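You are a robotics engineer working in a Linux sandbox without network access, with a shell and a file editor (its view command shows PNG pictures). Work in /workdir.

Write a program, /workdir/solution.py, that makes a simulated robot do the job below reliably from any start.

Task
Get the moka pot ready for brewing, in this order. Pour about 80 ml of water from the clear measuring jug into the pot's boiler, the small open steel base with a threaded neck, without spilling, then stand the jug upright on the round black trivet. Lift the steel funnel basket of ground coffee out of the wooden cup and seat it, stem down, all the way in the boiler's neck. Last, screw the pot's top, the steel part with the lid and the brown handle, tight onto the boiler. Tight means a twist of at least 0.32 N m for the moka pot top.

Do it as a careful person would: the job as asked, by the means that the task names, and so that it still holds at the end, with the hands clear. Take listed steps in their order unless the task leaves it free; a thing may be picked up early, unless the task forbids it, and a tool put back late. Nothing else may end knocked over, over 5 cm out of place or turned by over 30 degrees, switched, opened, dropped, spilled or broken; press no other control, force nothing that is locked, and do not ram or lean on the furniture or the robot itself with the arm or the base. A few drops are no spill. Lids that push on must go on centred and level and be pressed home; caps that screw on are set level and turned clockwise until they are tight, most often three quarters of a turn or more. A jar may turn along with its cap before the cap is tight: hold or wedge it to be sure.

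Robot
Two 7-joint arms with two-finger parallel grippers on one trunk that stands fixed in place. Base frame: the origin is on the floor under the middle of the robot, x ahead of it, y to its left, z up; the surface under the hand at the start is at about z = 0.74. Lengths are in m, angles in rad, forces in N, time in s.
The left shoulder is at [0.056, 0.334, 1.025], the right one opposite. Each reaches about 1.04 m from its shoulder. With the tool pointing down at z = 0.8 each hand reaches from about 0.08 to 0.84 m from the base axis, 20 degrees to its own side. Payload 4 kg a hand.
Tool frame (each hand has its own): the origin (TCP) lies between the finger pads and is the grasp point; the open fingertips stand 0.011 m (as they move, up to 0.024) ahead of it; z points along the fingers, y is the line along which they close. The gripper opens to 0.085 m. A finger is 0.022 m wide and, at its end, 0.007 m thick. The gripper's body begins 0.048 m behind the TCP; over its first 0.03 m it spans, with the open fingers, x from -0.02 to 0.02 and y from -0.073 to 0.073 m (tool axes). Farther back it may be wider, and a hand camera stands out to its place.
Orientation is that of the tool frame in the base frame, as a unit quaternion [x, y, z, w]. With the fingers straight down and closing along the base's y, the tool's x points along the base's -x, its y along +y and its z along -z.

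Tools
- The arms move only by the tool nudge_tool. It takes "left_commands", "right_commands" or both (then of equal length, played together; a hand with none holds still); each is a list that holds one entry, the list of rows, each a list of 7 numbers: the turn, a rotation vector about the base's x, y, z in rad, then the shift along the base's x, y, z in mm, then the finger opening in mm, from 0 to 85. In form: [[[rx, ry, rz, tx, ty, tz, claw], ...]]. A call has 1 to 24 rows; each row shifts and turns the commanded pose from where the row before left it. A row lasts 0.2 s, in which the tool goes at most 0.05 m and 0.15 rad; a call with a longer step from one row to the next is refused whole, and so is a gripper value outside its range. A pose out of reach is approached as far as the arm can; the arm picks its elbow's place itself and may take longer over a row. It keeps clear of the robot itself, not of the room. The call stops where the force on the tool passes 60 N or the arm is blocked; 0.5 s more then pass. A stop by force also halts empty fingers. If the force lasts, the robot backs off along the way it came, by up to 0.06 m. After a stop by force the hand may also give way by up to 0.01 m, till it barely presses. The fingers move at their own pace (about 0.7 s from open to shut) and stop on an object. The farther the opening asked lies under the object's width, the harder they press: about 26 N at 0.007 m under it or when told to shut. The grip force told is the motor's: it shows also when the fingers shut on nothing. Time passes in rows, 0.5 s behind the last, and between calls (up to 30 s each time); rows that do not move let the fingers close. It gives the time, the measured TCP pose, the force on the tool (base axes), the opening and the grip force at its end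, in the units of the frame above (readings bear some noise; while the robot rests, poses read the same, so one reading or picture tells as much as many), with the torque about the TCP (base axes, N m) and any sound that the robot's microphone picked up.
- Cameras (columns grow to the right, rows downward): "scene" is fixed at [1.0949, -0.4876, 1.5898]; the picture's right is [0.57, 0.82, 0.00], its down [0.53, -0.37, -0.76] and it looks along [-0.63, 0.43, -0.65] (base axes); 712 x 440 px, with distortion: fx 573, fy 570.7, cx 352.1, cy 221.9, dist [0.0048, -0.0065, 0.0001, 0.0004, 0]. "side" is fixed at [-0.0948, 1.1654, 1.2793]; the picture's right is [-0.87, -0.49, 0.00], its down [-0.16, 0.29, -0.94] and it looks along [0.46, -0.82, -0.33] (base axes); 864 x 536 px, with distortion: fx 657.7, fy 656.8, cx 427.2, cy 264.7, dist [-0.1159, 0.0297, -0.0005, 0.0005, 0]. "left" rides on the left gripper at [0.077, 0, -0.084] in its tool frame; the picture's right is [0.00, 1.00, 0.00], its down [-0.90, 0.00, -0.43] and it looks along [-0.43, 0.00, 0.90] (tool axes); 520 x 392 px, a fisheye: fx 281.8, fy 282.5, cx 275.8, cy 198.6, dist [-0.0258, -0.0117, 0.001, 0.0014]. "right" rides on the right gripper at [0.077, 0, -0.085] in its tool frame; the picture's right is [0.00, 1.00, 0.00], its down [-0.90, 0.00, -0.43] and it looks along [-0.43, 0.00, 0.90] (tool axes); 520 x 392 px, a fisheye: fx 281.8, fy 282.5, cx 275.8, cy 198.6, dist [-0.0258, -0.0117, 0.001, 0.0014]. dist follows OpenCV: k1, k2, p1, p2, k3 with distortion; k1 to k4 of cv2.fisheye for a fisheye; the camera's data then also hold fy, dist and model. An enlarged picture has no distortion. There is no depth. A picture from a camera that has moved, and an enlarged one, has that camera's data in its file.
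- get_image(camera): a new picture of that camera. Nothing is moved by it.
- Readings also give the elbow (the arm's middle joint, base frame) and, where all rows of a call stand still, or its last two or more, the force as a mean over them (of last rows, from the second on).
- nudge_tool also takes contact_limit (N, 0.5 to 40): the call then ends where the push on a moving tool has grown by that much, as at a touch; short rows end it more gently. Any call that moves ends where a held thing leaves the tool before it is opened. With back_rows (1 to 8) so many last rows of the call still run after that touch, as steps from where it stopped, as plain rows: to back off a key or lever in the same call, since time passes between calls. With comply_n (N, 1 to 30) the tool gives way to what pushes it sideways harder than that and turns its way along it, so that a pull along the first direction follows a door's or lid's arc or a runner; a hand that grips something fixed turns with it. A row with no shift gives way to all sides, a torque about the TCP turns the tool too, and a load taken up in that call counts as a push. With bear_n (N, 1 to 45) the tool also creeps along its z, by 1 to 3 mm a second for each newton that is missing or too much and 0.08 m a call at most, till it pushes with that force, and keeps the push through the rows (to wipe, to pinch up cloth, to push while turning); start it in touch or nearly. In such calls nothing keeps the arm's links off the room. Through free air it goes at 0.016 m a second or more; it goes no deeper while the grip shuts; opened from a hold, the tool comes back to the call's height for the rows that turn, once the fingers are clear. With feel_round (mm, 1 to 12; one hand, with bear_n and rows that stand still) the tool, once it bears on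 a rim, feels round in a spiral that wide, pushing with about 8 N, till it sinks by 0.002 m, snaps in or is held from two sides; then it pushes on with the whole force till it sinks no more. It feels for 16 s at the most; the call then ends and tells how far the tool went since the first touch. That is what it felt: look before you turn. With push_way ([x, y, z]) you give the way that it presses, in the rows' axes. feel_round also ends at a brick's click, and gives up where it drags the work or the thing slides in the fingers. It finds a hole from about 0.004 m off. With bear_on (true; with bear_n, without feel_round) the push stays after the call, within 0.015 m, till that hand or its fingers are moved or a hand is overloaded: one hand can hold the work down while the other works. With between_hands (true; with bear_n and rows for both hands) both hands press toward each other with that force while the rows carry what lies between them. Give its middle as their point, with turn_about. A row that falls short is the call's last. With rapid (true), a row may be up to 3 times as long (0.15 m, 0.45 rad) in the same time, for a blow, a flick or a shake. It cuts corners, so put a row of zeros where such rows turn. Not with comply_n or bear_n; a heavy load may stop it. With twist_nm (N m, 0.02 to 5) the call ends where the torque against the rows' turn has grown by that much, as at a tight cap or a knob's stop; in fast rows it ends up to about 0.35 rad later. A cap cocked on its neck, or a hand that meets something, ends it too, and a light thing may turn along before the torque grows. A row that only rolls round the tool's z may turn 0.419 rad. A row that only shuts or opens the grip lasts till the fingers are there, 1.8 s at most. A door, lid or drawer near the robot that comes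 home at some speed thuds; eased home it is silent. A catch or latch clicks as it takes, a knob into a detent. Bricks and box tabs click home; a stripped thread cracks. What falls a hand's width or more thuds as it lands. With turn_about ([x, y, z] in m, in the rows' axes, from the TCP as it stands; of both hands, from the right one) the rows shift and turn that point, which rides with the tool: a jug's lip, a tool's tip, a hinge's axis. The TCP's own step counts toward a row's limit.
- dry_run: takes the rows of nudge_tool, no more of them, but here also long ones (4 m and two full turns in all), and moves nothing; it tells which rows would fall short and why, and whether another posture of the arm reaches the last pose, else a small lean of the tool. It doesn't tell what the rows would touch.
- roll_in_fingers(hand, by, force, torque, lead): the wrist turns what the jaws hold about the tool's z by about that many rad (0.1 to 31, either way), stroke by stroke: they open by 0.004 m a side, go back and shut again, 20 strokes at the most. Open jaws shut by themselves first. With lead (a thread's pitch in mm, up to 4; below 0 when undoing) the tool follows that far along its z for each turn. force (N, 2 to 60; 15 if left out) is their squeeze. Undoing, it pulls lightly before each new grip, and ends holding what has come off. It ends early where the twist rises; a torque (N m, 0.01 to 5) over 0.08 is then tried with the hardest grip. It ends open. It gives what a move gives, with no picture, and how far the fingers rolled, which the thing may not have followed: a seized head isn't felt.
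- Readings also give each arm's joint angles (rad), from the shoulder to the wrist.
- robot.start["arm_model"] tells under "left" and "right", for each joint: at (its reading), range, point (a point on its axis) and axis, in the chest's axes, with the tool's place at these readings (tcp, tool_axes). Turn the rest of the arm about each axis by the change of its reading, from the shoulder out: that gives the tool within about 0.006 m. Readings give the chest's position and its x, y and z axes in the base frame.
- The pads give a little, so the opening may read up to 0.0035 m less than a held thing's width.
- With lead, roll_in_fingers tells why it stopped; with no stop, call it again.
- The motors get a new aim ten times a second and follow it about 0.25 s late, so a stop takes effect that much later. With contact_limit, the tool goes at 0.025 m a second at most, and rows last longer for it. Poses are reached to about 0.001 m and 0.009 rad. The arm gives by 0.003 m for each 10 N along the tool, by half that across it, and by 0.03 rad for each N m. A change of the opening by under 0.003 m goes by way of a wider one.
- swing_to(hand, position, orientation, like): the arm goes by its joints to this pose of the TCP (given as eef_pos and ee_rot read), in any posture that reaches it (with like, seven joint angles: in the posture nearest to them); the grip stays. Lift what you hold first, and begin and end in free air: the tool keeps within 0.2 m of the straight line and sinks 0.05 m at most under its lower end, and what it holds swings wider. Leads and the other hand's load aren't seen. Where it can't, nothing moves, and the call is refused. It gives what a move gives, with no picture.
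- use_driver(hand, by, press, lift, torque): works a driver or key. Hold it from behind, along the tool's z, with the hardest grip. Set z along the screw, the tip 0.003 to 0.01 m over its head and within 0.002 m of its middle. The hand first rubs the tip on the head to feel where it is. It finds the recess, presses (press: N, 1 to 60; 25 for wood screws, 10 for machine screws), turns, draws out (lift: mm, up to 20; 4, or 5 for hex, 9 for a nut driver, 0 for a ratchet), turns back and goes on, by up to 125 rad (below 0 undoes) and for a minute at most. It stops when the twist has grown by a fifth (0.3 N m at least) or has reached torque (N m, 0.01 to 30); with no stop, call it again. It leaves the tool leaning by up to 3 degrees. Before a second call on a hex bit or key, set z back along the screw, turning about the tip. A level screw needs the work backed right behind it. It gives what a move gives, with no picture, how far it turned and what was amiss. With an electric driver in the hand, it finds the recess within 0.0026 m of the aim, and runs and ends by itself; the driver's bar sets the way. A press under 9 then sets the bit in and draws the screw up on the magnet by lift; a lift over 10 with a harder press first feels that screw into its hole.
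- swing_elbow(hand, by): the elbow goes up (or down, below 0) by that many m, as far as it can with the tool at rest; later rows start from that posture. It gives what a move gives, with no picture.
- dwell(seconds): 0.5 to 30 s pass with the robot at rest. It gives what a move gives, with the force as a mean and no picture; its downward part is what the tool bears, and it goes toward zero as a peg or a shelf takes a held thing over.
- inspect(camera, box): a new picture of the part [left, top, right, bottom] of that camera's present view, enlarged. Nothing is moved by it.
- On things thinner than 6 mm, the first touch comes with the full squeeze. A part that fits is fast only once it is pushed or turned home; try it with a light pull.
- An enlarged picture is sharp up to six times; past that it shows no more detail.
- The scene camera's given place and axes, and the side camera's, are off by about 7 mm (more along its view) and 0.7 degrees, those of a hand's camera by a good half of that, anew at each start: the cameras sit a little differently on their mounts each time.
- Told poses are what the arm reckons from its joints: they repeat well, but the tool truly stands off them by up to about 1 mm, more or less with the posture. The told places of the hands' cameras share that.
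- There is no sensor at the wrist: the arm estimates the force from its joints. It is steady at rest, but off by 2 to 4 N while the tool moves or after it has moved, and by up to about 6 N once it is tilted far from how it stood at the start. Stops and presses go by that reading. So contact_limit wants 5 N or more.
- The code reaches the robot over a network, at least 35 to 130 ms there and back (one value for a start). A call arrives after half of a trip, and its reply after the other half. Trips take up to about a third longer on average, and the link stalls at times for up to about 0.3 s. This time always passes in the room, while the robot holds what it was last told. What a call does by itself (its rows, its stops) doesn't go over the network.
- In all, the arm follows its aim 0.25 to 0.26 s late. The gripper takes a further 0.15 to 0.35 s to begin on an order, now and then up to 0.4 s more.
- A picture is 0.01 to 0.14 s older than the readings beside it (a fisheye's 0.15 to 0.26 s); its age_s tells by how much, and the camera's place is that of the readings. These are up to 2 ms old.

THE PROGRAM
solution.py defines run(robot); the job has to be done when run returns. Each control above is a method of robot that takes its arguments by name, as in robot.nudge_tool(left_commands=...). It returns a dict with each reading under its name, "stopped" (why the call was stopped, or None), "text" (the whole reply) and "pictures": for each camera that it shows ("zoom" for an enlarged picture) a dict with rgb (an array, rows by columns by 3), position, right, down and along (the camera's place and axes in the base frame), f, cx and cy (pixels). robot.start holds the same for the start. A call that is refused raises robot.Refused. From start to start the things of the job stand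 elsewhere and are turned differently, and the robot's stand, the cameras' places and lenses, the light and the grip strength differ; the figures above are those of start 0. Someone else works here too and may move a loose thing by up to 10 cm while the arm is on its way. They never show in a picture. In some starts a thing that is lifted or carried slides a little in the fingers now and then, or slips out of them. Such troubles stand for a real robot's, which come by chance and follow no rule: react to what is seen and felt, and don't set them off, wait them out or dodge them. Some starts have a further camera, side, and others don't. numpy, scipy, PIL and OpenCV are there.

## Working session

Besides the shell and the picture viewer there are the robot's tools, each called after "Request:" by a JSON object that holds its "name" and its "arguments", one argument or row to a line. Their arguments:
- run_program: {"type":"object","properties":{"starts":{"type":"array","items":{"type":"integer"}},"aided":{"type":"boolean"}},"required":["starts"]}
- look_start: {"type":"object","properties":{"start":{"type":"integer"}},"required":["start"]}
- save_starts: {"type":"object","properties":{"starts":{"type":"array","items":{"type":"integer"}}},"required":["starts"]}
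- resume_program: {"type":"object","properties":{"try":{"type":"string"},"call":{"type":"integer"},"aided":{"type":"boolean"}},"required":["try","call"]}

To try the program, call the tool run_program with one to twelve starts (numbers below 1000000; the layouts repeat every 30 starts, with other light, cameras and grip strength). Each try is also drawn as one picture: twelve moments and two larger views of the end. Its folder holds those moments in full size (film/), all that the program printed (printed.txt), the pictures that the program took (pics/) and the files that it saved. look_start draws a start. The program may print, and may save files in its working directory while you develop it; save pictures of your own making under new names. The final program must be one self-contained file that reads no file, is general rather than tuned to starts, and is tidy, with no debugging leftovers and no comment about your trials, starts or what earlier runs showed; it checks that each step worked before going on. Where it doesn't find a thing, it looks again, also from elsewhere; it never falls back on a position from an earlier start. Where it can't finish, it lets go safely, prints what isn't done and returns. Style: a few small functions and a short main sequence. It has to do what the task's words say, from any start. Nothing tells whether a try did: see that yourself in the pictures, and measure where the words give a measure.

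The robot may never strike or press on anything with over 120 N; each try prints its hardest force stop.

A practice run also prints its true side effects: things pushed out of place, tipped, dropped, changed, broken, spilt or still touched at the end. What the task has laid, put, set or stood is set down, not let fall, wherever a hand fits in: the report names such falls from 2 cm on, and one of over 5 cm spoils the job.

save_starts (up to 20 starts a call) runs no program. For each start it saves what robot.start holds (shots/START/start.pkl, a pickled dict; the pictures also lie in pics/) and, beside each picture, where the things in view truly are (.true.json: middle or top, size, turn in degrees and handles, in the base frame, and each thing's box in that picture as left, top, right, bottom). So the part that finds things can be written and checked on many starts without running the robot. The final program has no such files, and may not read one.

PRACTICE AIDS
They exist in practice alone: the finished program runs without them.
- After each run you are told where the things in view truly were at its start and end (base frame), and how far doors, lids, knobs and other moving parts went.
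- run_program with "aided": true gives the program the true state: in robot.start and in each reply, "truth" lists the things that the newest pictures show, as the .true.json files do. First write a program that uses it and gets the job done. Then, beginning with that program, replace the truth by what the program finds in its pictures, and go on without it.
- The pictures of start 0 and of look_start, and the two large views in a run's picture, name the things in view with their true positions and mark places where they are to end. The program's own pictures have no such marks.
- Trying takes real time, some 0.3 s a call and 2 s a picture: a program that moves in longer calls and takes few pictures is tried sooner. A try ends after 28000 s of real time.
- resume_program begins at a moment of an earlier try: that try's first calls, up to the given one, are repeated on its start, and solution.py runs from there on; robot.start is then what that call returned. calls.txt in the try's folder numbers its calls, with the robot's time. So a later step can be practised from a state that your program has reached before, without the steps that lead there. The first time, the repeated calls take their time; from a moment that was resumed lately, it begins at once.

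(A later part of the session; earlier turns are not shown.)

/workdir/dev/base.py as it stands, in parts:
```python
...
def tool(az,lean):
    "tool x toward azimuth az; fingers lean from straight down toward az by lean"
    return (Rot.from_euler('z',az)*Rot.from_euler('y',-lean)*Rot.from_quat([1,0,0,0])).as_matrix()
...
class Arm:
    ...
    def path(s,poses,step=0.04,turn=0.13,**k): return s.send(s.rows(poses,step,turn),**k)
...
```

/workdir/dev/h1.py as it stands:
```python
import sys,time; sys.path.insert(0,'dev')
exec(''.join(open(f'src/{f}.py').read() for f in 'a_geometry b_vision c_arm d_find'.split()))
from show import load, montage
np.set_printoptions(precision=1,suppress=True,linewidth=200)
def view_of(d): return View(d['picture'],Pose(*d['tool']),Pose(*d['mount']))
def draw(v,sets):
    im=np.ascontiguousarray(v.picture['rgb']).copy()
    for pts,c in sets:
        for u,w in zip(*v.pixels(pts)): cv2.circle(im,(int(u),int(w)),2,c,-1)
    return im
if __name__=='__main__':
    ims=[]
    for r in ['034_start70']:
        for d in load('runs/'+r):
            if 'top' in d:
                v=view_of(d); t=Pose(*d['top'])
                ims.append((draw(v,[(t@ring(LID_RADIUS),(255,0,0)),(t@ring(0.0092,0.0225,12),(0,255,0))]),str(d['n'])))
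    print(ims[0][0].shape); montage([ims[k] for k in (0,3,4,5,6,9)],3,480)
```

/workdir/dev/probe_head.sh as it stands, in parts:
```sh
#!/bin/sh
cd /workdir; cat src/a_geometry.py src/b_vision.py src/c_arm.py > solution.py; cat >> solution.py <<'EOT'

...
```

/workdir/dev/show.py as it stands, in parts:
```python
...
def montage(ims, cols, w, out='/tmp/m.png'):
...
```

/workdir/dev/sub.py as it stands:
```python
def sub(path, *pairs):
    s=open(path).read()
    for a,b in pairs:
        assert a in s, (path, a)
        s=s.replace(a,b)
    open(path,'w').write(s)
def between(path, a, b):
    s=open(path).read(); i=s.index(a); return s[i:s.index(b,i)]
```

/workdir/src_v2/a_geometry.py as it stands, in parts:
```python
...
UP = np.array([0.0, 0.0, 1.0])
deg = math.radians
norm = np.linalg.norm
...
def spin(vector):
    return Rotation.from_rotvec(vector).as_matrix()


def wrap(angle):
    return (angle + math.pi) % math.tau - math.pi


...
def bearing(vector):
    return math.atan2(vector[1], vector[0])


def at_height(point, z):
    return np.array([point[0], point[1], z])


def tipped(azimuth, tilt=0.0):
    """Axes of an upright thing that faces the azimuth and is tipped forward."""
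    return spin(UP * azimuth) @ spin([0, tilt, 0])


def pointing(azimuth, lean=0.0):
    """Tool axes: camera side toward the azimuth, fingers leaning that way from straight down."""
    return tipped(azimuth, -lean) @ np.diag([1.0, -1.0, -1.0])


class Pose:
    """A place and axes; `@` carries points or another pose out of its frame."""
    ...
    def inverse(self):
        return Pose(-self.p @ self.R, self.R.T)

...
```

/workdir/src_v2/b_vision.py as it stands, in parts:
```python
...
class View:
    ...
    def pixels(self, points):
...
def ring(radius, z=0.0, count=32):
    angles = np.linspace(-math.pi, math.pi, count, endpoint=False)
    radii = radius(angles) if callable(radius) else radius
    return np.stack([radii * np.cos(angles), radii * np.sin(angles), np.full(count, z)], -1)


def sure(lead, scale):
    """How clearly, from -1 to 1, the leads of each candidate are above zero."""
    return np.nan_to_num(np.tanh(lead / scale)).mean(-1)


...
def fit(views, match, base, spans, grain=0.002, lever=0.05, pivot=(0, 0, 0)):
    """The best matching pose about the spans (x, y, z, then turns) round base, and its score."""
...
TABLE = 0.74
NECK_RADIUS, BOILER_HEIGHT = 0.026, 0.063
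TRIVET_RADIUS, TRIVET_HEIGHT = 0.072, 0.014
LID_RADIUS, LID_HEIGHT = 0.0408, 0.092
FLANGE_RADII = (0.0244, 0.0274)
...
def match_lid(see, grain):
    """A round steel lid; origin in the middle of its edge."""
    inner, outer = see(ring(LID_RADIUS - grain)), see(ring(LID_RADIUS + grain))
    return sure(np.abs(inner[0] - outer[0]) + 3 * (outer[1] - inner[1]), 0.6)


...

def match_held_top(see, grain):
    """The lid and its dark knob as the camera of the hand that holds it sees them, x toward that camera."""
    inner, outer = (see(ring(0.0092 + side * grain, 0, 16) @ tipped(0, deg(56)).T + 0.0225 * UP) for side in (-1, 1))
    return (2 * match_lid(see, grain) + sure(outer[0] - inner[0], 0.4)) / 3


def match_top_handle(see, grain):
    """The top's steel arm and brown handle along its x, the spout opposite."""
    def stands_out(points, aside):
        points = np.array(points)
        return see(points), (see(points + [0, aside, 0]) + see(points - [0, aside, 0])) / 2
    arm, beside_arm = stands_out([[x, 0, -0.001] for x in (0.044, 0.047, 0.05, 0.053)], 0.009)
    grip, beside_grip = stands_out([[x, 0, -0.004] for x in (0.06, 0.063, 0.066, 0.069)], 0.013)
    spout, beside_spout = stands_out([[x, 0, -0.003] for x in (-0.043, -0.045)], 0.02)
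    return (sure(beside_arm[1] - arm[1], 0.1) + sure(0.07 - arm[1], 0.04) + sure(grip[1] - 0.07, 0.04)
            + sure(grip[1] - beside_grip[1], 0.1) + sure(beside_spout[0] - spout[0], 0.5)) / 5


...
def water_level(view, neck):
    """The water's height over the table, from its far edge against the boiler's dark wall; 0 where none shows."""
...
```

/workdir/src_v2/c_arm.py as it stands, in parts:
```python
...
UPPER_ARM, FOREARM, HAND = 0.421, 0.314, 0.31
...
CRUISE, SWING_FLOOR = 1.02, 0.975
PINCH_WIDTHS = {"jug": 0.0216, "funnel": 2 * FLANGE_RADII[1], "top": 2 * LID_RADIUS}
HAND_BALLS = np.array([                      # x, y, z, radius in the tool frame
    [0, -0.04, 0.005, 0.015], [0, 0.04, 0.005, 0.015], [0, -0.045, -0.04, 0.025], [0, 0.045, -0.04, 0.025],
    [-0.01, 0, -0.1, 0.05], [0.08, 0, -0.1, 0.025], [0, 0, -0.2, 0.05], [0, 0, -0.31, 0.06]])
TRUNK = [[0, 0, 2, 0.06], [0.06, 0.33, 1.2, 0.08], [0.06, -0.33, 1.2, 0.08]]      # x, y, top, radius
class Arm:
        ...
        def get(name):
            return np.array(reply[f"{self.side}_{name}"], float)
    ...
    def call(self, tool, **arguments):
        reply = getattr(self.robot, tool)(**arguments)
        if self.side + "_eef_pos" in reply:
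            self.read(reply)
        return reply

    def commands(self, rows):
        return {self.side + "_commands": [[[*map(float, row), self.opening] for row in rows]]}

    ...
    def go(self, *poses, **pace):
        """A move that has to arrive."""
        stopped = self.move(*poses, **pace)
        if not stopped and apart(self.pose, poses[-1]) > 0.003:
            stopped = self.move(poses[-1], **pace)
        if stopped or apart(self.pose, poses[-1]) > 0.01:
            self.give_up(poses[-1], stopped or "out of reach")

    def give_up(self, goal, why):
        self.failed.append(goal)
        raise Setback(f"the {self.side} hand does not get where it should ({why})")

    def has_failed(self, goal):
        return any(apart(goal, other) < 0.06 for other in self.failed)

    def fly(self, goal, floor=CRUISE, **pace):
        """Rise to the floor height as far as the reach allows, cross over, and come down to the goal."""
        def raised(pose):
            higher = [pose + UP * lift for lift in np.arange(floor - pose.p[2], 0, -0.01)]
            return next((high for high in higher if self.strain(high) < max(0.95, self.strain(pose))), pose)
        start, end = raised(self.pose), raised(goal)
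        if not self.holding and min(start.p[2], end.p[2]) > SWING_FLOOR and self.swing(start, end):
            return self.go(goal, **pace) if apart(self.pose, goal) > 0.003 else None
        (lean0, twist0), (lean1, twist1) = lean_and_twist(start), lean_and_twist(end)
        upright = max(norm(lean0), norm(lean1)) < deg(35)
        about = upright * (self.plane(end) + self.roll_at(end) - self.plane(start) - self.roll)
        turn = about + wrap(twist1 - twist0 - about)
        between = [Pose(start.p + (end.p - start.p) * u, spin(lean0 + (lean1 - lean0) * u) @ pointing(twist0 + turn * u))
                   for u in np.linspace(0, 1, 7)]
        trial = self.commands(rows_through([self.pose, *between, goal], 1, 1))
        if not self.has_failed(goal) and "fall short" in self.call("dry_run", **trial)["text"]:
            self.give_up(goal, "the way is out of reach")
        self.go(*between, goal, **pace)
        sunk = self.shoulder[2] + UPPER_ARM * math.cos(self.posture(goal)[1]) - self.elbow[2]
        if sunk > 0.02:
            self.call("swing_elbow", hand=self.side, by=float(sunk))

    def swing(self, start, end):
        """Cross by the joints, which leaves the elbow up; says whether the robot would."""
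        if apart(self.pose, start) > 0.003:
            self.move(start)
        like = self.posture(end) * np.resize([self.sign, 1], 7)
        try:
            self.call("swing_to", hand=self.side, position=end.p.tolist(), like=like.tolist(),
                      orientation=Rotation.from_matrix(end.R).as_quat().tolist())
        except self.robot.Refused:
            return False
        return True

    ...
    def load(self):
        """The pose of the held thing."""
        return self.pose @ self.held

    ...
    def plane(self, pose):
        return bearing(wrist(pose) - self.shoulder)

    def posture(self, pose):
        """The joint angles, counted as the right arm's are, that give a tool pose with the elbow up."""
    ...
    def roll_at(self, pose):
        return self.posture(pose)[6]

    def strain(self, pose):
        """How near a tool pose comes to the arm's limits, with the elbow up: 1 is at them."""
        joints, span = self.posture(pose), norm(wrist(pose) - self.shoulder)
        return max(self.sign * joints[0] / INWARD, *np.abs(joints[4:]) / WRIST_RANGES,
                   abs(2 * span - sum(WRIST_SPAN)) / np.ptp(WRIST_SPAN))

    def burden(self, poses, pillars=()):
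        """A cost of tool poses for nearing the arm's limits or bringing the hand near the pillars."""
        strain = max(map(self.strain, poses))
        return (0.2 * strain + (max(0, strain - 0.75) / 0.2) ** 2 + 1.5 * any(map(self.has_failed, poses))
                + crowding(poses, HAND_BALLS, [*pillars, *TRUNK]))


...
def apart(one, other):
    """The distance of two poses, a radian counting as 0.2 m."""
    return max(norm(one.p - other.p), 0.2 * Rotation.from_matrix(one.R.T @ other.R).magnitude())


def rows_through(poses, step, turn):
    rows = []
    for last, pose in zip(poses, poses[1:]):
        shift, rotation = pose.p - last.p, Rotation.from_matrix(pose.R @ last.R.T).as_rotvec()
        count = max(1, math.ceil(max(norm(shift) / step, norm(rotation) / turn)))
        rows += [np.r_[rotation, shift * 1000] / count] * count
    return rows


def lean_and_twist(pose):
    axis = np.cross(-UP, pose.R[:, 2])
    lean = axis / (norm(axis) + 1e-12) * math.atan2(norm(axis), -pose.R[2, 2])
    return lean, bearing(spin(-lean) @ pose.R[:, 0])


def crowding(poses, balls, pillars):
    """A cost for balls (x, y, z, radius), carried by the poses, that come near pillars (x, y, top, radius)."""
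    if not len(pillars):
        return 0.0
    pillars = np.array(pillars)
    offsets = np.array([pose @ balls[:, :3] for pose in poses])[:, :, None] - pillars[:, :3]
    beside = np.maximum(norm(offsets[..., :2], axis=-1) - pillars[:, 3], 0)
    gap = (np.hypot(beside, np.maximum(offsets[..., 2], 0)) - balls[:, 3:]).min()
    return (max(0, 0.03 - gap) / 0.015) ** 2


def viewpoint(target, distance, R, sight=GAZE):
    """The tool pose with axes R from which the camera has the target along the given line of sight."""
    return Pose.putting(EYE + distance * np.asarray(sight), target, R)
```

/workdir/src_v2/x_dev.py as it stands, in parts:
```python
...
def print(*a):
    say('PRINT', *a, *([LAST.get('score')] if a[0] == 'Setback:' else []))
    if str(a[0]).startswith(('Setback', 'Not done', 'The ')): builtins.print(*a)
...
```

```bash
cd /workdir; cat > /tmp/e1.py <<'EOF'
import sys; sys.path.insert(0,'dev')
from sub import *
p='src/c_arm.py'
sub(p,(between(p,'    def fly(self','    def swing(self'),'''    def route(self, goal, floor, bow=0.0):
        """Poses that cross over toward the goal at the floor height, as far as the reach allows, bowed to the left."""
        def raised(pose):
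            higher = [pose + UP * lift for lift in np.arange(floor - pose.p[2], 0, -0.01)]
            return next((high for high in higher if self.strain(high) < max(0.95, self.strain(pose))), pose)
        start, end = raised(self.pose), raised(goal)
        (lean0, twist0), (lean1, twist1) = lean_and_twist(start), lean_and_twist(end)
        upright = max(norm(lean0), norm(lean1)) < deg(35)
        about = upright * (self.plane(end) + self.roll_at(end) - self.plane(start) - self.roll)
        turn, shift = about + wrap(twist1 - twist0 - about), end.p - start.p
        return [Pose(start.p + shift * u + 4 * u * (1 - u) * bow * np.cross(UP, shift),
                     pointing(twist0 + turn * u) @ spin(lean0 + (lean1 - lean0) * u)) for u in np.linspace(0, 1, 13)]

    def fly(self, goal, floor=CRUISE, bow=0.0, **pace):
        """Rise to the floor height, cross over, and come down to the goal."""
        way = self.route(goal, floor, bow)
        if not self.holding and min(way[0].p[2], way[-1].p[2]) > SWING_FLOOR and self.swing(way[0], way[-1]):
            return self.go(goal, **pace) if apart(self.pose, goal) > 0.003 else None
        trial = self.commands(rows_through([self.pose, *way, goal], 1, 1))
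        if not self.has_failed(goal) and "fall short" in self.call("dry_run", **trial)["text"]:
            self.give_up(goal, "the way is out of reach")
        self.go(*way, goal, **pace)
        sunk = self.shoulder[2] + UPPER_ARM * math.cos(self.posture(goal)[1]) - self.elbow[2]
        if sunk > 0.02:
            self.call("swing_elbow", hand=self.side, by=float(sunk))

'''),
(between(p,'def rows_through','def viewpoint'),'''def rows_through(poses, step, turn):
    """Even rows of turn and shift that lead through the poses."""
    legs = [(Rotation.from_matrix(pose.R @ last.R.T).as_rotvec(), pose.p - last.p) for last, pose in zip(poses, poses[1:])]
    ends = np.cumsum([0] + [max(norm(rotation) / turn, norm(shift) / step, 1e-6) for rotation, shift in legs])
    rows, last = [], poses[0]
    for mark in np.linspace(0, ends[-1], math.ceil(ends[-1]) + 1)[1:]:
        leg = min(np.searchsorted(ends, mark), len(legs)) - 1
        part = (mark - ends[leg]) / (ends[leg + 1] - ends[leg])
        pose = Pose(poses[leg].p + part * legs[leg][1], spin(part * legs[leg][0]) @ poses[leg].R)
        rows.append(np.r_[Rotation.from_matrix(pose.R @ last.R.T).as_rotvec(), (pose.p - last.p) * 1000])
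        last = pose
    return rows


def lean_and_twist(pose):
    """A tool pose as its lean from straight down (a rotation vector in its own axes) and its azimuth."""
    axis = np.cross(-UP, pose.R[:, 2])
    lean = axis / (norm(axis) + 1e-12) * math.atan2(norm(axis), -pose.R[2, 2])
    return lean @ pose.R, bearing(spin(-lean) @ pose.R[:, 0])


def crowding(poses, balls, pillars, total=max):
    """A cost for balls (x, y, z, radius), carried by the poses, that come near pillars (x, y, top, radius)."""
    if not len(pillars):
        return 0.0
    balls, pillars = np.array(balls), np.array(pillars)
    offsets = np.array([pose @ balls[:, :3] for pose in poses])[:, :, None] - pillars[:, :3]
    beside = np.maximum(norm(offsets[..., :2], axis=-1) - pillars[:, 3], 0)
    gaps = (np.hypot(beside, np.maximum(offsets[..., 2], 0)) - balls[:, 3:]).min(axis=(1, 2))
    return total((np.maximum(0, 0.03 - gaps) / 0.015) ** 2)


'''))
EOF
python /tmp/e1.py; grep -n "rows_through\|lean_and_twist" src/*.py
```

```text
src/c_arm.py:51:        return self.send(rows_through([self.pose, *poses], step, turn) + [np.zeros(6)], **limits)
src/c_arm.py:74:        (lean0, twist0), (lean1, twist1) = lean_and_twist(start), lean_and_twist(end)
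src/c_arm.py:86:        trial = self.commands(rows_through([self.pose, *way, goal], 1, 1))
src/c_arm.py:158:        rough = wrap(lean_and_twist(pose)[1] - bearing(span))
src/c_arm.py:191:def rows_through(poses, step, turn):
src/c_arm.py:205:def lean_and_twist(pose):
src/e_jug.py:51:        twist = lean_and_twist(plan_turn(bench, jug)[0])[1]
```

```bash
cd /workdir; cat > /tmp/e2.py <<'EOF'
import sys; sys.path.insert(0,'dev')
from sub import *
p='src/c_arm.py'
sub(p,(between(p,'def rows_through','def lean_and_twist'),between('src_v2/c_arm.py','def rows_through','def lean_and_twist')),
('way = self.route(goal, floor, bow)\n','way = self.route(goal, floor, bow)[::2]\n'),
('''PINCH_WIDTHS = {"jug": 0.0216, "funnel": 2 * FLANGE_RADII[1], "top": 2 * LID_RADIUS}
''','''PINCH_WIDTHS = {"jug": 0.0216, "funnel": 2 * FLANGE_RADII[1], "top": 2 * LID_RADIUS}
'''),
('''    def burden(self, poses, pillars=()):
        """A cost of tool poses for nearing the arm's limits or bringing the hand near the pillars."""
        strain = max(map(self.strain, poses))
        return (0.2 * strain + (max(0, strain - 0.75) / 0.2) ** 2 + 1.5 * any(map(self.has_failed, poses))
                + crowding(poses, HAND_BALLS, [*pillars, *TRUNK]))
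''','''    def burden(self, poses, pillars=()):
        """A cost of tool poses for nearing the arm's limits or bringing the hand near the pillars."""
        strain = max(map(self.strain, poses))
        return (0.2 * strain + (max(0, strain - 0.75) / 0.2) ** 2 + 1.5 * any(map(self.has_failed, poses))
                + crowding(poses, BALLS["hand"], [*pillars, *TRUNK]))
'''),
(between(p,'HAND_BALLS = np','TRUNK ='),'''BALLS = {                                    # what moves, covered by balls: x, y, z, radius in its own frame
    "hand": [[0, -0.04, 0.005, 0.015], [0, 0.04, 0.005, 0.015], [0, -0.045, -0.04, 0.025], [0, 0.045, -0.04, 0.025],
             [-0.01, 0, -0.1, 0.05], [0.08, 0, -0.1, 0.025], [0, 0, -0.2, 0.05], [0, 0, -0.31, 0.06]],
    "jug": [[0, 0, 0.05, 0.058], [0, 0, 0.11, 0.061], [0.055, 0, 0.135, 0.02], [0.03, 0, 0.016, 0.028],
            [-0.088, 0, 0.05, 0.014], [-0.088, 0, 0.125, 0.014]],
    "funnel": [[0, 0, -0.01, 0.03], [0, 0, -0.05, 0.008]],
    "top": [[0, 0, -0.015, 0.046], [0, 0, -0.068, 0.038], [0.062, 0, -0.03, 0.028]],
}
'''))
EOF
python /tmp/e2.py; python dev/show.py 028_start32 6 300 60-84; python dev/show.py 024_start0 1 700 zzz >/dev/null 2>&1; python dev/show.py 028_start32 4 380 60-84
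```

```text
5
5
```

View /tmp/m.png

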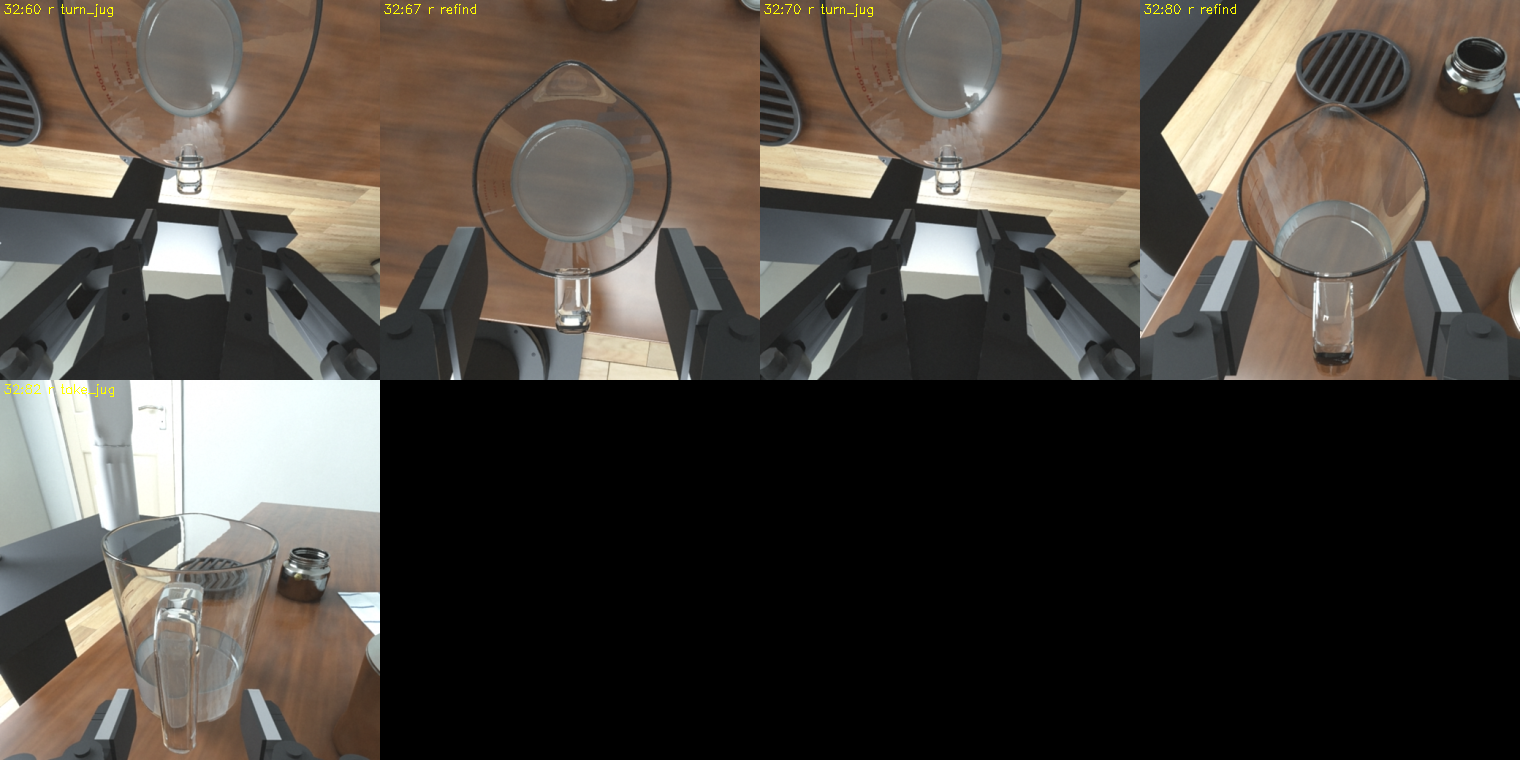

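```bash
cd /workdir; sed -n '/^\[293\]/,$p' runs/028_start47/log.txt | cut -c1-170 | grep -v "every row\|spent" | head -60; grep mount runs/028*/log.txt; grep "confirm . boiler True" runs/028*/log.txt | cut -c1-130
```

```text
[293] confirm r jug True [0.54, 0.75, 0.87] err [ 0.7 -1.   0.9] 74 [0.437 0.472]
[293] ==== step True clock 343.2 wall 1084
[296] fly r [0.772 0.022 0.932] strain 0.49 [ 0.3  0.9  0.   1.4  1.5 -0.5 -1.2] [ 0.2  0.9 -0.1  1.4  1.5 -0.4 -1.2] t 357.1
[297] confirm r funnel True [0.55, 0.84] err [-0.8 -2.   3.7] 0 [0.796 0.055]
[299] confirm r jar True [0.89] err [-0.3 -2.5  0. ] 0 [0.781 0.156]
[301] fly r [0.791 0.046 0.863] strain 0.49 [ 0.3  1.1  0.   1.2  1.5 -0.6 -1.2] [ 0.2  1.1 -0.1  1.2  1.6 -0.5 -1.2] t 360.6
[302] sure funnel 0.77 [ 0.2 -0.4 -0. ]
[306] funnel in hand 0.79 [-6.9  0.9 18. ] [ 0.924  0.006 -0.381] tilt 10.9 true 12 err [-0.1 -1.1 -1.5]
[309] fly r [ 0.409 -0.247  0.891] strain 0.66 [-0.6  0.8  0.   2.2  2.  -1.3 -0.2] [-0.6  0.8  0.   2.2  2.  -1.3 -0.2] t 375.6
[310] confirm r boiler True [0.58] err [-0.3 -3.1 -0. ] 0 [ 0.436 -0.11 ]
[311] funnel in hand 0.86 [-7.1  0.7 17.9] [ 0.929 -0.011 -0.371] tilt 0.9 true 2 err [-0.1 -1.4 -1.2]
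[314] funnel in hand 0.85 [-7.1  0.9 18.1] [ 0.929 -0.011 -0.371] tilt 0.2 true 1 err [ 1.  -0.9 -1.8]
[315] MOVED moka boiler [0.435, -0.11, 0.771] -105.0 [0.434, -0.116, 0.771] -104.0 0
[315]   ! STOPPED right nudge_tool stopped in row 16 (right hand): the force on the tool changed by as much as was asked; the commanded pose now 
[315] PRINT flange above neck stopped in row 16 (right hand): the force on the tool changed by as much as was asked; the commanded pose now lies on the row's line, as far
[316] PRINT Setback: the funnel does not go into the boiler's neck None
[320] fly r [ 0.41  -0.252  0.891] strain 0.67 [-0.6  0.8  0.   2.1  2.  -1.3 -0.2] [-0.6  0.8 -0.   2.1  2.1 -1.3 -0.2] t 392.9
[321] confirm r boiler True [0.55] err [ 0.  -3.1 -0. ] 0 [ 0.435 -0.116]
[322] funnel in hand 0.85 [-6.9  0.7 18.5] [ 0.994 -0.017 -0.107] tilt 15.5 true 16 err [-0.  -0.9 -1.2]
[325] funnel in hand 0.82 [-7.   0.8 19.6] [ 0.995 -0.02  -0.094] tilt 0.9 true 2 err [ 0.3 -0.7 -1.8]
[326]   ! STOPPED right nudge_tool stopped in row 23 (right hand): the force on the tool changed by as much as was asked; the commanded pose now 
[326] PRINT flange above neck stopped in row 23 (right hand): the force on the tool changed by as much as was asked; the commanded pose now lies on the row's line, as far
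[330] confirm r funnel True [0.83, 0.84] err [-3.2 -3.8  1.5] 0 [ 0.436 -0.118]
[330] PRINT seated [ 0.0008 -0.0016  0.0005] [ 0.0375 -0.0187  0.9991]
[330] ==== step True clock 407.5 wall 1267
[331] fly l [0.36 0.6  1.18] strain 0.77 [ 1.   0.1  0.   1.4  0.4  1.6 -1.3] [ 1.   0.1 -0.   1.4  0.4  1.6 -1.4] t 408.7
[334] fly r [ 0.576 -0.193  0.952] strain 0.47 [0.3 0.5 0.  1.6 0.  0.8 1.4] [ 0.2  0.4 -0.   1.6  0.   0.8  1.4] t 419.7
[335] confirm r top True [0.87, 0.64] err [-0.9 -0.4 -0. ] 94 [ 0.579 -0.2  ]
[337] fly r [ 0.579 -0.2    0.867] strain 0.49 [ 0.3  0.7  0.   1.4 -0.   1.   1.4] [ 0.2  0.7 -0.   1.4  0.   1.   1.4] t 422.5
[338] sure top 0.84 [ 1.1 -1.2  0. ]
[342] top in hand same 0.57 [ -1.    1.1 -11.2] w 0.0804 true tilt 0 err [-0.1  0.1  0.1]
[344]   ! STOPPED right nudge_tool stopped in row 9 (right hand): the held thing left the tool; the commanded pose is now the measured one
[344] PRINT Setback: the right hand does not get where it should (stopped in row 9 (right hand): the held thing left the tool; the commanded pose is now the measured one)
[349] fly l [0.36 0.6  1.18] strain 0.77 [ 1.   0.1  0.   1.4  0.4  1.6 -1.3] [ 1.   0.1 -0.   1.4  0.4  1.6 -1.4] t 436.9
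[352] fly r [ 0.579 -0.2    0.952] strain 0.46 [ 0.3  0.5  0.   1.6 -0.   0.8  1.4] [ 0.2  0.4 -0.   1.6  0.   0.8  1.4] t 440.9
[353] confirm r top False [0.06, 0.68] err [63.3  0.6 18. ]  [ 0.579 -0.2  ]
[355] confirm r top False [0.35, 0.51] err [155.3  52.6  18. ]  [ 0.671 -0.148]
[356] confirm r top False [0.38, 0.68] err [203.3  76.6  18. ]  [ 0.719 -0.124]
[359] confirm r top False [0.36, 0.66] err [155.3  48.6  18. ]  [ 0.671 -0.152]
[360] confirm r top False [0.35, 0.47] err [-76.7  84.6  18. ]  [ 0.439 -0.116]
[361] confirm r top False [0.38, 0.56] err [179.3 140.6  18. ]  [ 0.695 -0.06 ]
[364] confirm r top False [0.38, 0.79] err [203.3  44.6  18. ]  [ 0.719 -0.156]
[365] confirm r top False [0.36, 0.7] err [155.3  20.6  18. ]  [ 0.671 -0.18 ]
[366] confirm r top False [0.42, 0.44] err [-64.7  72.6  18. ]  [ 0.451 -0.128]
[369] confirm r top False [0.5, 0.49] err [-64.7  92.6  18. ]  [ 0.451 -0.108]
[370] confirm r top False [0.35, 0.69] err [159.3  60.6  18. ]  [ 0.675 -0.14 ]
[371] confirm r top False [0.34, 0.51] err [ 3.3 68.6 18. ]  [ 0.519 -0.132]
[372] PRINT Setback: lost sight of the top None
[378] fly r [ 0.29  -0.28   1.193] strain 0.71 [ 0.4 -0.4  0.   1.8  0.2  1.5 -0.4] [ 0.4 -0.4 -0.   1.8  0.2  1.5 -0.4] t 462.8
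[380] confirm r top False [0.46, 0.55] err [-271.8  -19.    18. ]  [ 0.244 -0.22 ]
[381] confirm r top False [0.52, 0.63] err [156.2 265.   18. ]  [0.672 0.064]
[382] confirm r top False [0.51, 0.45] err [-87.8  69.   18. ]  [ 0.428 -0.132]
[383] fly l [0.29  0.26  1.193] strain 0.72 [-0.6 -0.4  0.   1.8 -0.2  1.5  0.5] [-0.5 -0.4  0.   1.8 -0.2  1.5  0.5] t 469.5
[385] confirm l top False [0.42, 0.36] err [-267.8  397.    18. ]  [0.248 0.196]
[386] confirm l top False [0.4, 0.41] err [-87.8 117.   18. ]  [ 0.428 -0.084]
[387] confirm l top False [0.38, 0.54] err [136.2  97.   18. ]  [ 0.652 -0.104]
[388] fly l [0.599 0.16  1.188] strain 0.55 [-0.4  0.2  0.   1.3 -0.2  1.1  0.5] [-0.4  0.2 -0.   1.3 -0.2  1.1  0.5] t 472.4
[390] confirm l top False [0.49, 0.7] err [214.2 341.   18. ]  [0.73 0.14]
[391] confirm l top False [0.45, 0.53] err [334.2 397.   18. ]  [0.85  0.196]
[392] confirm l top False [0.43, 0.82] err [10.2 93.  18. ]  [ 0.526 -0.108]
runs/028_start32/log.txt:[33] mount [-6.8  0.7  1.4] [ 0.19 -0.19 -0.12] 0.5
runs/028_start32/log.txt:[52] mount [ 0.7  6.  -4.9] [ 0.1   0.   -0.17] 0.3
runs/028_start40/log.txt:[33] mount [ 3.9 -0.4 -6.7] [0.18 0.07 0.08] 0.5
runs/028_start40/log.txt:[52] mount [ 0.2 -5.7 -3.5] [ 0.26 -0.39  0.47] 0.7
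runs/028_start47/log.txt:[31] mount [0.1 2.3 0.8] [-0.13 -0.   -0.45] 0.5
runs/028_start47/log.txt:[52] mount [ 5.3 -0.9  0.5] [ 0.38  0.35 -0.08] 0.4
runs/028_start32/log.txt:[4] confirm r boiler True [0.64] err [ 2.6 -3.9 -0. ] 0 [0.539 0.121]
runs/028_start32/log.txt:[34] confirm l boiler True [0.76, 0.7, 0.67] err [-0.5  1.  -0. ] 0 [0.536 0.126]
runs/028_start32/log.txt:[53] confirm r boiler True [0.83, 0.83, 0.83] err [-0.6  0.6 -0. ] 0 [0.535 0.126]
runs/028_start32/log.txt:[92] confirm l boiler True [0.66] err [-0.9  3.3 -0. ] 0 [0.535 0.128]
runs/028_start32/log.txt:[237] confirm r boiler True [0.59] err [-0.3 -0.4 -0. ] 0 [0.536 0.125]
runs/028_start40/log.txt:[4] confirm r boiler True [0.73] err [-9.1 -5.6 -0. ] 0 [ 0.263 -0.087]
runs/028_start40/log.txt:[34] confirm l boiler True [0.83, 0.69, 0.59] err [ 0.3 -0.  -0. ] 0 [ 0.272 -0.081]
runs/028_start40/log.txt:[53] confirm r boiler True [0.78, 0.71, 0.75] err [-0.7 -0.3 -0. ] 0 [ 0.271 -0.081]
runs/028_start40/log.txt:[93] confirm l boiler True [0.65] err [ 0.4  0.9 -0. ] 0 [ 0.272 -0.08 ]
runs/028_start47/log.txt:[4] confirm r boiler True [0.77] err [-3.4  8.9 -0. ] 0 [ 0.433 -0.098]
runs/028_start47/log.txt:[32] confirm l boiler True [0.65, 0.71, 0.63] err [ 0.4  1.2 -0. ] 0 [ 0.436 -0.106]
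runs/028_start47/log.txt:[53] confirm r boiler True [0.79, 0.78, 0.72] err [-0.3 -0.4 -0. ] 0 [ 0.436 -0.107]
runs/028_start47/log.txt:[91] confirm l boiler True [0.72] err [-1.   1.6 -0. ] 0 [ 0.435 -0.105]
runs/028_start47/log.txt:[151] confirm l boiler True [0.59] err [-1.   1.9 -0. ] 0 [ 0.435 -0.105]
runs/028_start47/log.txt:[310] confirm r boiler True [0.58] err [-0.3 -3.1 -0. ] 0 [ 0.436 -0.11 ]
runs/028_start47/log.txt:[321] confirm r boiler True [0.55] err [ 0.  -3.1 -0. ] 0 [ 0.435 -0.116]
```

```bash
cd /workdir; cat > dev/h3.py <<'EOF'
from h1 import *
ims=[]
for r,ns in (('028_start47',(310,151,314)),('028_start32',(237,92)),('024_start0',(184,))):
    for d in load('runs/'+r):
        if d['n'] in ns:
            v=view_of(d); t=Pose(at_height(d['truth']['moka boiler neck']['top'],0.803))
            e=v.pose.p-t.p
            im=draw(v,[(t@ring(NECK_RADIUS,0,16),(255,0,0))])
            if 'see_held' not in str(d['tag']): im=im[110:410,110:410]
            ims.append((im,f"{r} {d['n']} el {math.degrees(math.asin(e[2]/norm(e))):.0f} d {norm(e):.2f}"))
montage(ims,3,450)
EOF
python dev/h3.py
```

```text
(no output)
```

View /tmp/m.png

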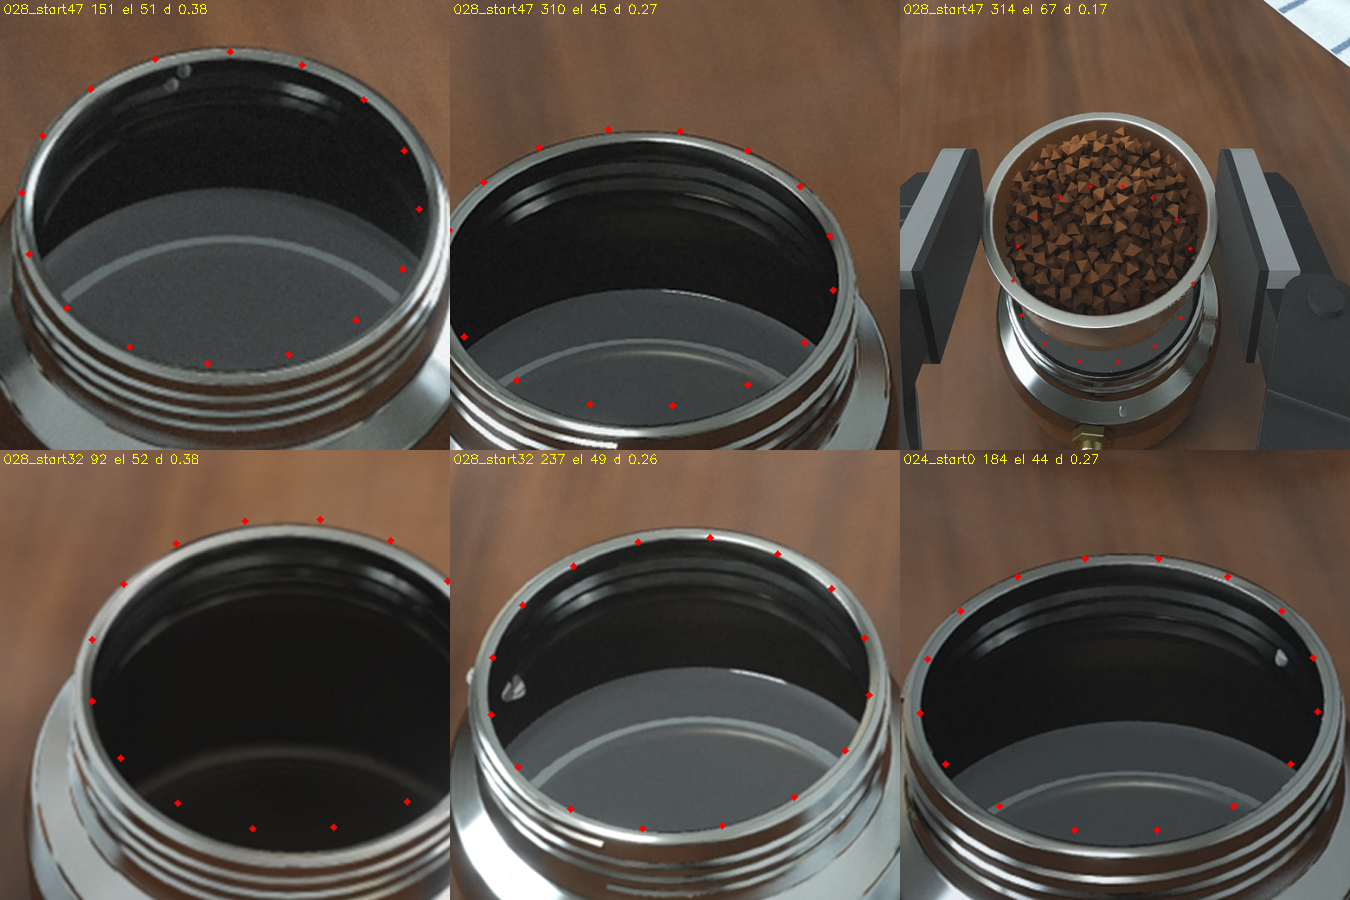

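```bash
cd /workdir; python - <<'EOF'
import sys; sys.path.insert(0,'dev')
from show import *
D=load('runs/028_start47')
for k in ('moka boiler','moka boiler neck','coffee funnel basket','moka pot top','moka pot lid','trivet'):
    print(D[-1]['truth'].get(k))
EOF
cat > dev/h4.py <<'EOF'
from h1 import *
import glob
# per camera: use calibration views + oblique views, solve mount with true xy and free rim height
for r in ['028_start47','028_start32','028_start40','024_start0','024_start1']:
  D=load('runs/'+r)
  for side in ('left','right'):
    V=[];N=[];T=[];els=[]
    for d in D:
        tag='/'.join(d['tag'])
        if d['side']!=side or 'moka boiler neck' not in d['truth']: continue
        v=view_of(d); t=at_height(d['truth']['moka boiler neck']['top'],0.803)
        if not ('true_up_camera' in d['tag'][-1] or 'confirm' in tag and d['n']>56): continue
        if norm(np.array(v.pixels(t))-260)>100: continue
        p,sc=fit([v],match_neck,Pose(t),[0.016,0.016,0,0,0,0])
        if sc<0.45: continue
        e=v.pose.p-t; V.append(v);N.append(p.p);T.append(t);els.append(math.degrees(math.asin(e[2]/norm(e))))
    rays=[v.pose.inverse()@n for v,n in zip(V,N)]
    def misfit(g):
        m=Pose(g[:3],spin(g[3:6]))
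        return np.r_[np.ravel([np.cross((v.tool@v.told@m).inverse()@(t+g[6:]),ray/norm(ray)) for v,ray,t in zip(V,rays,T)])/0.0005,g[:3]/0.005,g[3:6]/0.008]
    res=least_squares(misfit,np.zeros(9),x_scale=0.001)
    print(r,side,np.round(els),'mount',res.x[:3]*1000,np.degrees(res.x[3:6]).round(2).tolist(),'neck off',res.x[6:]*1000,'miss %.1f'%(np.abs(res.fun[:-6]).max()*.5),'used',D[-1]['side']==side and D[-1]['mount'][0]*1000)
EOF
python dev/h4.py
```

```text
{'name': 'moka boiler', 'centre': [0.434, -0.12, 0.771], 'size': [0.08, 0.073, 0.063], 'yaw': -102.0, 'tilt': 0, 'foot_top_z': [0.74, 0.803]}
{'name': 'moka boiler neck', 'top': [0.434, -0.117, 0.746], 'size': [0.051, 0.051], 'yaw': 24.0}
{'name': 'coffee funnel basket', 'centre': [0.434, -0.117, 0.775], 'size': [0.055, 0.055, 0.058], 'yaw': 0.0, 'tilt': 0, 'foot_top_z': [0.746, 0.804]}
{'name': 'moka pot top', 'centre': [0.522, -0.183, 0.769], 'size': [0.12, 0.081, 0.094], 'yaw': -109.0, 'tilt': 86, 'foot_top_z': [0.704, 0.834]}
{'name': 'moka pot lid', 'centre': [0.462, -0.177, 0.781], 'handles': [[0.449, -0.168, 0.781]], 'moves': 'turns', 'axis': [-0.21, -0.35, -0.91], 'pivot': [0.487, -0.147, 0.764], 'now': 13.2, 'shut_open': [0.0, 112.0]}
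{'name': 'trivet', 'centre': [0.436, 0.477, 0.747], 'size': [0.144, 0.144, 0.014], 'yaw': 32.0, 'tilt': 0, 'foot_top_z': [0.74, 0.754]}
028_start47 left [52. 75. 60. 58. 72. 66. 52. 51.] mount [0.3 2.9 1.2] [-0.04, -0.1, -0.25] neck off [ 0.   1.  -0.4] miss 0.9 used False
028_start47 right [56. 67. 74. 62. 62. 79. 45. 45.] mount [ 4.2 -2.8  2.9] [0.18, 0.55, -0.16] neck off [-0.  -0.3 -1.5] miss 0.3 used [ 5.3 -0.9  0.5]
028_start32 left [58. 66. 71. 59. 65. 79. 52.] mount [-9.  -1.   4.7] [0.08, 0.15, 0.09] neck off [-0.5  0.4 -2.3] miss 0.4 used False
028_start32 right [67. 72. 59. 85. 77. 49.] mount [ 1.7  6.3 -4.2] [0.23, -0.14, -0.19] neck off [-0.3  1.1 -1.5] miss 0.2 used [ 0.7  6.  -4.9]
028_start40 left [73. 77. 62. 51. 65. 68. 52.] mount [ 2.8 -1.5 -5.4] [0.09, 0.21, 0.13] neck off [-0.4 -0.5 -1.4] miss 0.2 used False
028_start40 right [62. 80. 76. 72. 70. 80.] mount [ 0.6 -5.3 -4.1] [0.29, -0.46, 0.52] neck off [-0.7 -0.7  0.5] miss 0.6 used [ 0.2 -5.7 -3.5]
024_start0 left [67. 61. 52. 52.] mount [-0.1  1.7 -4.7] [-0.11, -0.57, 0.08] neck off [-0.3 -1.3 -1.4] miss 0.6 used [-2.7  2.6 -8.1]
024_start0 right [51. 66. 83. 59. 82. 75. 44.] mount [-1.4 -0.1  5.3] [-0.08, 0.41, 0.43] neck off [ 0.1 -0.3 -1.4] miss 0.2 used False
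024_start1 left [56. 65. 47. 50. 76. 66. 53.] mount [-0.  -8.3  1.8] [-0.11, -0.22, -0.34] neck off [-0.2 -1.1 -2.8] miss 0.5 used False
024_start1 right [67. 67. 45.] mount [ 2.4  1.3 -4.3] [0.04, 0.45, 0.02] neck off [-0.8 -0.3 -1.7] miss 0.1 used [ 5.8  1.5 -8.8]
```

```bash
cd /workdir; cat dev/jugvol.py | head -30; tail -5 runs/024_start0/printed.txt | cut -c1-400; python - <<'EOF'
import sys; sys.path.insert(0,'dev')
from show import *
D=load('runs/028_start47')
print(list(D[-1]['truth'].keys()))
print(D[-1]['truth']['measuring jug'])
EOF
grep -rl " ml" runs/*/printed.txt | head; grep -rh "ml" start0/*.json start0/pics/*.true.json 2>/dev/null | head -3 | cut -c1-300
```

```text
import numpy as np
z=np.linspace(0.004,0.145,142)[:,None,None]; x=np.linspace(-0.08,0.08,321)[None,:,None]; y=np.linspace(-0.07,0.07,141)[None,None,:]
r=0.0505+(0.058-0.0505)*z/0.145
ins=(x*x+y*y<r*r)
for lipx in (0.058,0.0705):
  print(lipx,[ (t,round(float((ins&(-(x-lipx)*np.sin(np.radians(t))+(z-0.145)*np.cos(np.radians(t))<0)).sum()*0.001*0.0005*0.001*1e6))) for t in range(54,82,2)])
The boiler holds about 82 ml of water.
Setback: the right hand does not get where it should (the way is out of reach)
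The moka pot is ready.
['measuring jug', 'moka boiler', 'coffee funnel basket', 'moka boiler neck', 'moka pot lid', 'jar lid', 'moka pot top', 'coffee bean jar', 'wooden grounds cup', 'striped tea towel', 'steel measuring spoon', 'tall tumbler', 'teaspoon', 'espresso cup', 'battery milk frother', 'frother switch', 'steel milk jug', 'frother whisk', 'trivet', 'coffee mill head', 'mill crank', 'lid', 'chocolate syrup bottle']
{'name': 'measuring jug', 'centre': [0.432, 0.459, 0.827], 'size': [0.173, 0.12, 0.145], 'yaw': -106.0, 'tilt': 0, 'foot_top_z': [0.754, 0.899], 'handles': [[0.41, 0.381, 0.834]]}
runs/022_start4/printed.txt
runs/024_start0/printed.txt
runs/024_start1/printed.txt
runs/028_start32/printed.txt
runs/028_start40/printed.txt
runs/028_start47/printed.txt
```

```bash
cd /workdir; cat > /tmp/e3.py <<'EOF'
import sys; sys.path.insert(0,'dev')
from sub import *
p='src/b_vision.py'
sub(p,('NECK_RADIUS, BOILER_HEIGHT = 0.026, 0.063','NECK_RADIUS, BOILER_HEIGHT = 0.026, 0.0615'),
(between(p,'def match_held_top','def match_top_handle'),'''def match_held_top(see, grain):
    """The lid and its dark knob as the camera of the hand that holds it sees them, x toward that camera."""
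    inner, outer = (see(ring(0.0092 + side * grain, 0, 16) @ tipped(0, deg(56)).T + 0.0225 * UP) for side in (-1, 1))
    return (2 * match_lid(see, grain) + sure(outer[0] - inner[0], 0.4)) / 3


'''))
EOF
python /tmp/e3.py; cat > dev/h5.py <<'EOF'
from h1 import *
import glob
for r in ['028_start47','028_start32','028_start40','024_start0','024_start1','022_start4']:
  try: D=load('runs/'+r)
  except Exception as e: print(r,e); continue
  L=[]
  for d in D:
    if 'millilitres' in d['tag'][-1]:
        v=view_of(d); t=at_height(d['truth']['moka boiler neck']['top'],TABLE+BOILER_HEIGHT)
        p,sc=fit([v],match_neck,Pose(t),[0.006,0.006,0,0,0,0],0.001)
        L.append(water_level(v,p.p)*1000)
  print(r,np.array(L)[:40])
EOF
python dev/h5.py; python dev/show.py 028_start40 4 380 119-127 80 162
```

```text
028_start47 [ 0.   0.   0.   0.   0.   0.   0.   0.  11.8 14.3 16.5 17.8 19.  19.3 23.3 24.5 24.3 24.3 24.3 24.3 24.3 24.3 24.  24.3 24.3 24.3 24.3 24.3 24.3 24.3 24.3 24.3 24.3 24.5 24.3 24.5 24.5 24.5 24.5
 24.5]
028_start32 [ 0.   0.   0.   0.   0.   0.   0.   0.  12.5 12.3 22.8 24.3 25.8]
028_start40 [ 0.   0.   0.   0.   0.   0.   0.   0.  10.5 12.8 12.8 18.3 19.3 19.3 24.3 25. ]
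024_start0 [ 0.   0.   0.   0.   0.   0.   0.   0.   0.   8.5 11.5 13.5 15.  16.  19.8 21.3 23.3 24. ]
024_start1 [ 0.   0.   0.   0.   0.   0.   0.   0.   0.   8.8 12.  12.3 19.3 20.8 23.  24.3]
022_start4 [ 0.   0.   0.   0.   0.   0.   0.   0.   0.  10.8  9.5 15.  17.5 19.  19.5 22.5 24.3]
8
```

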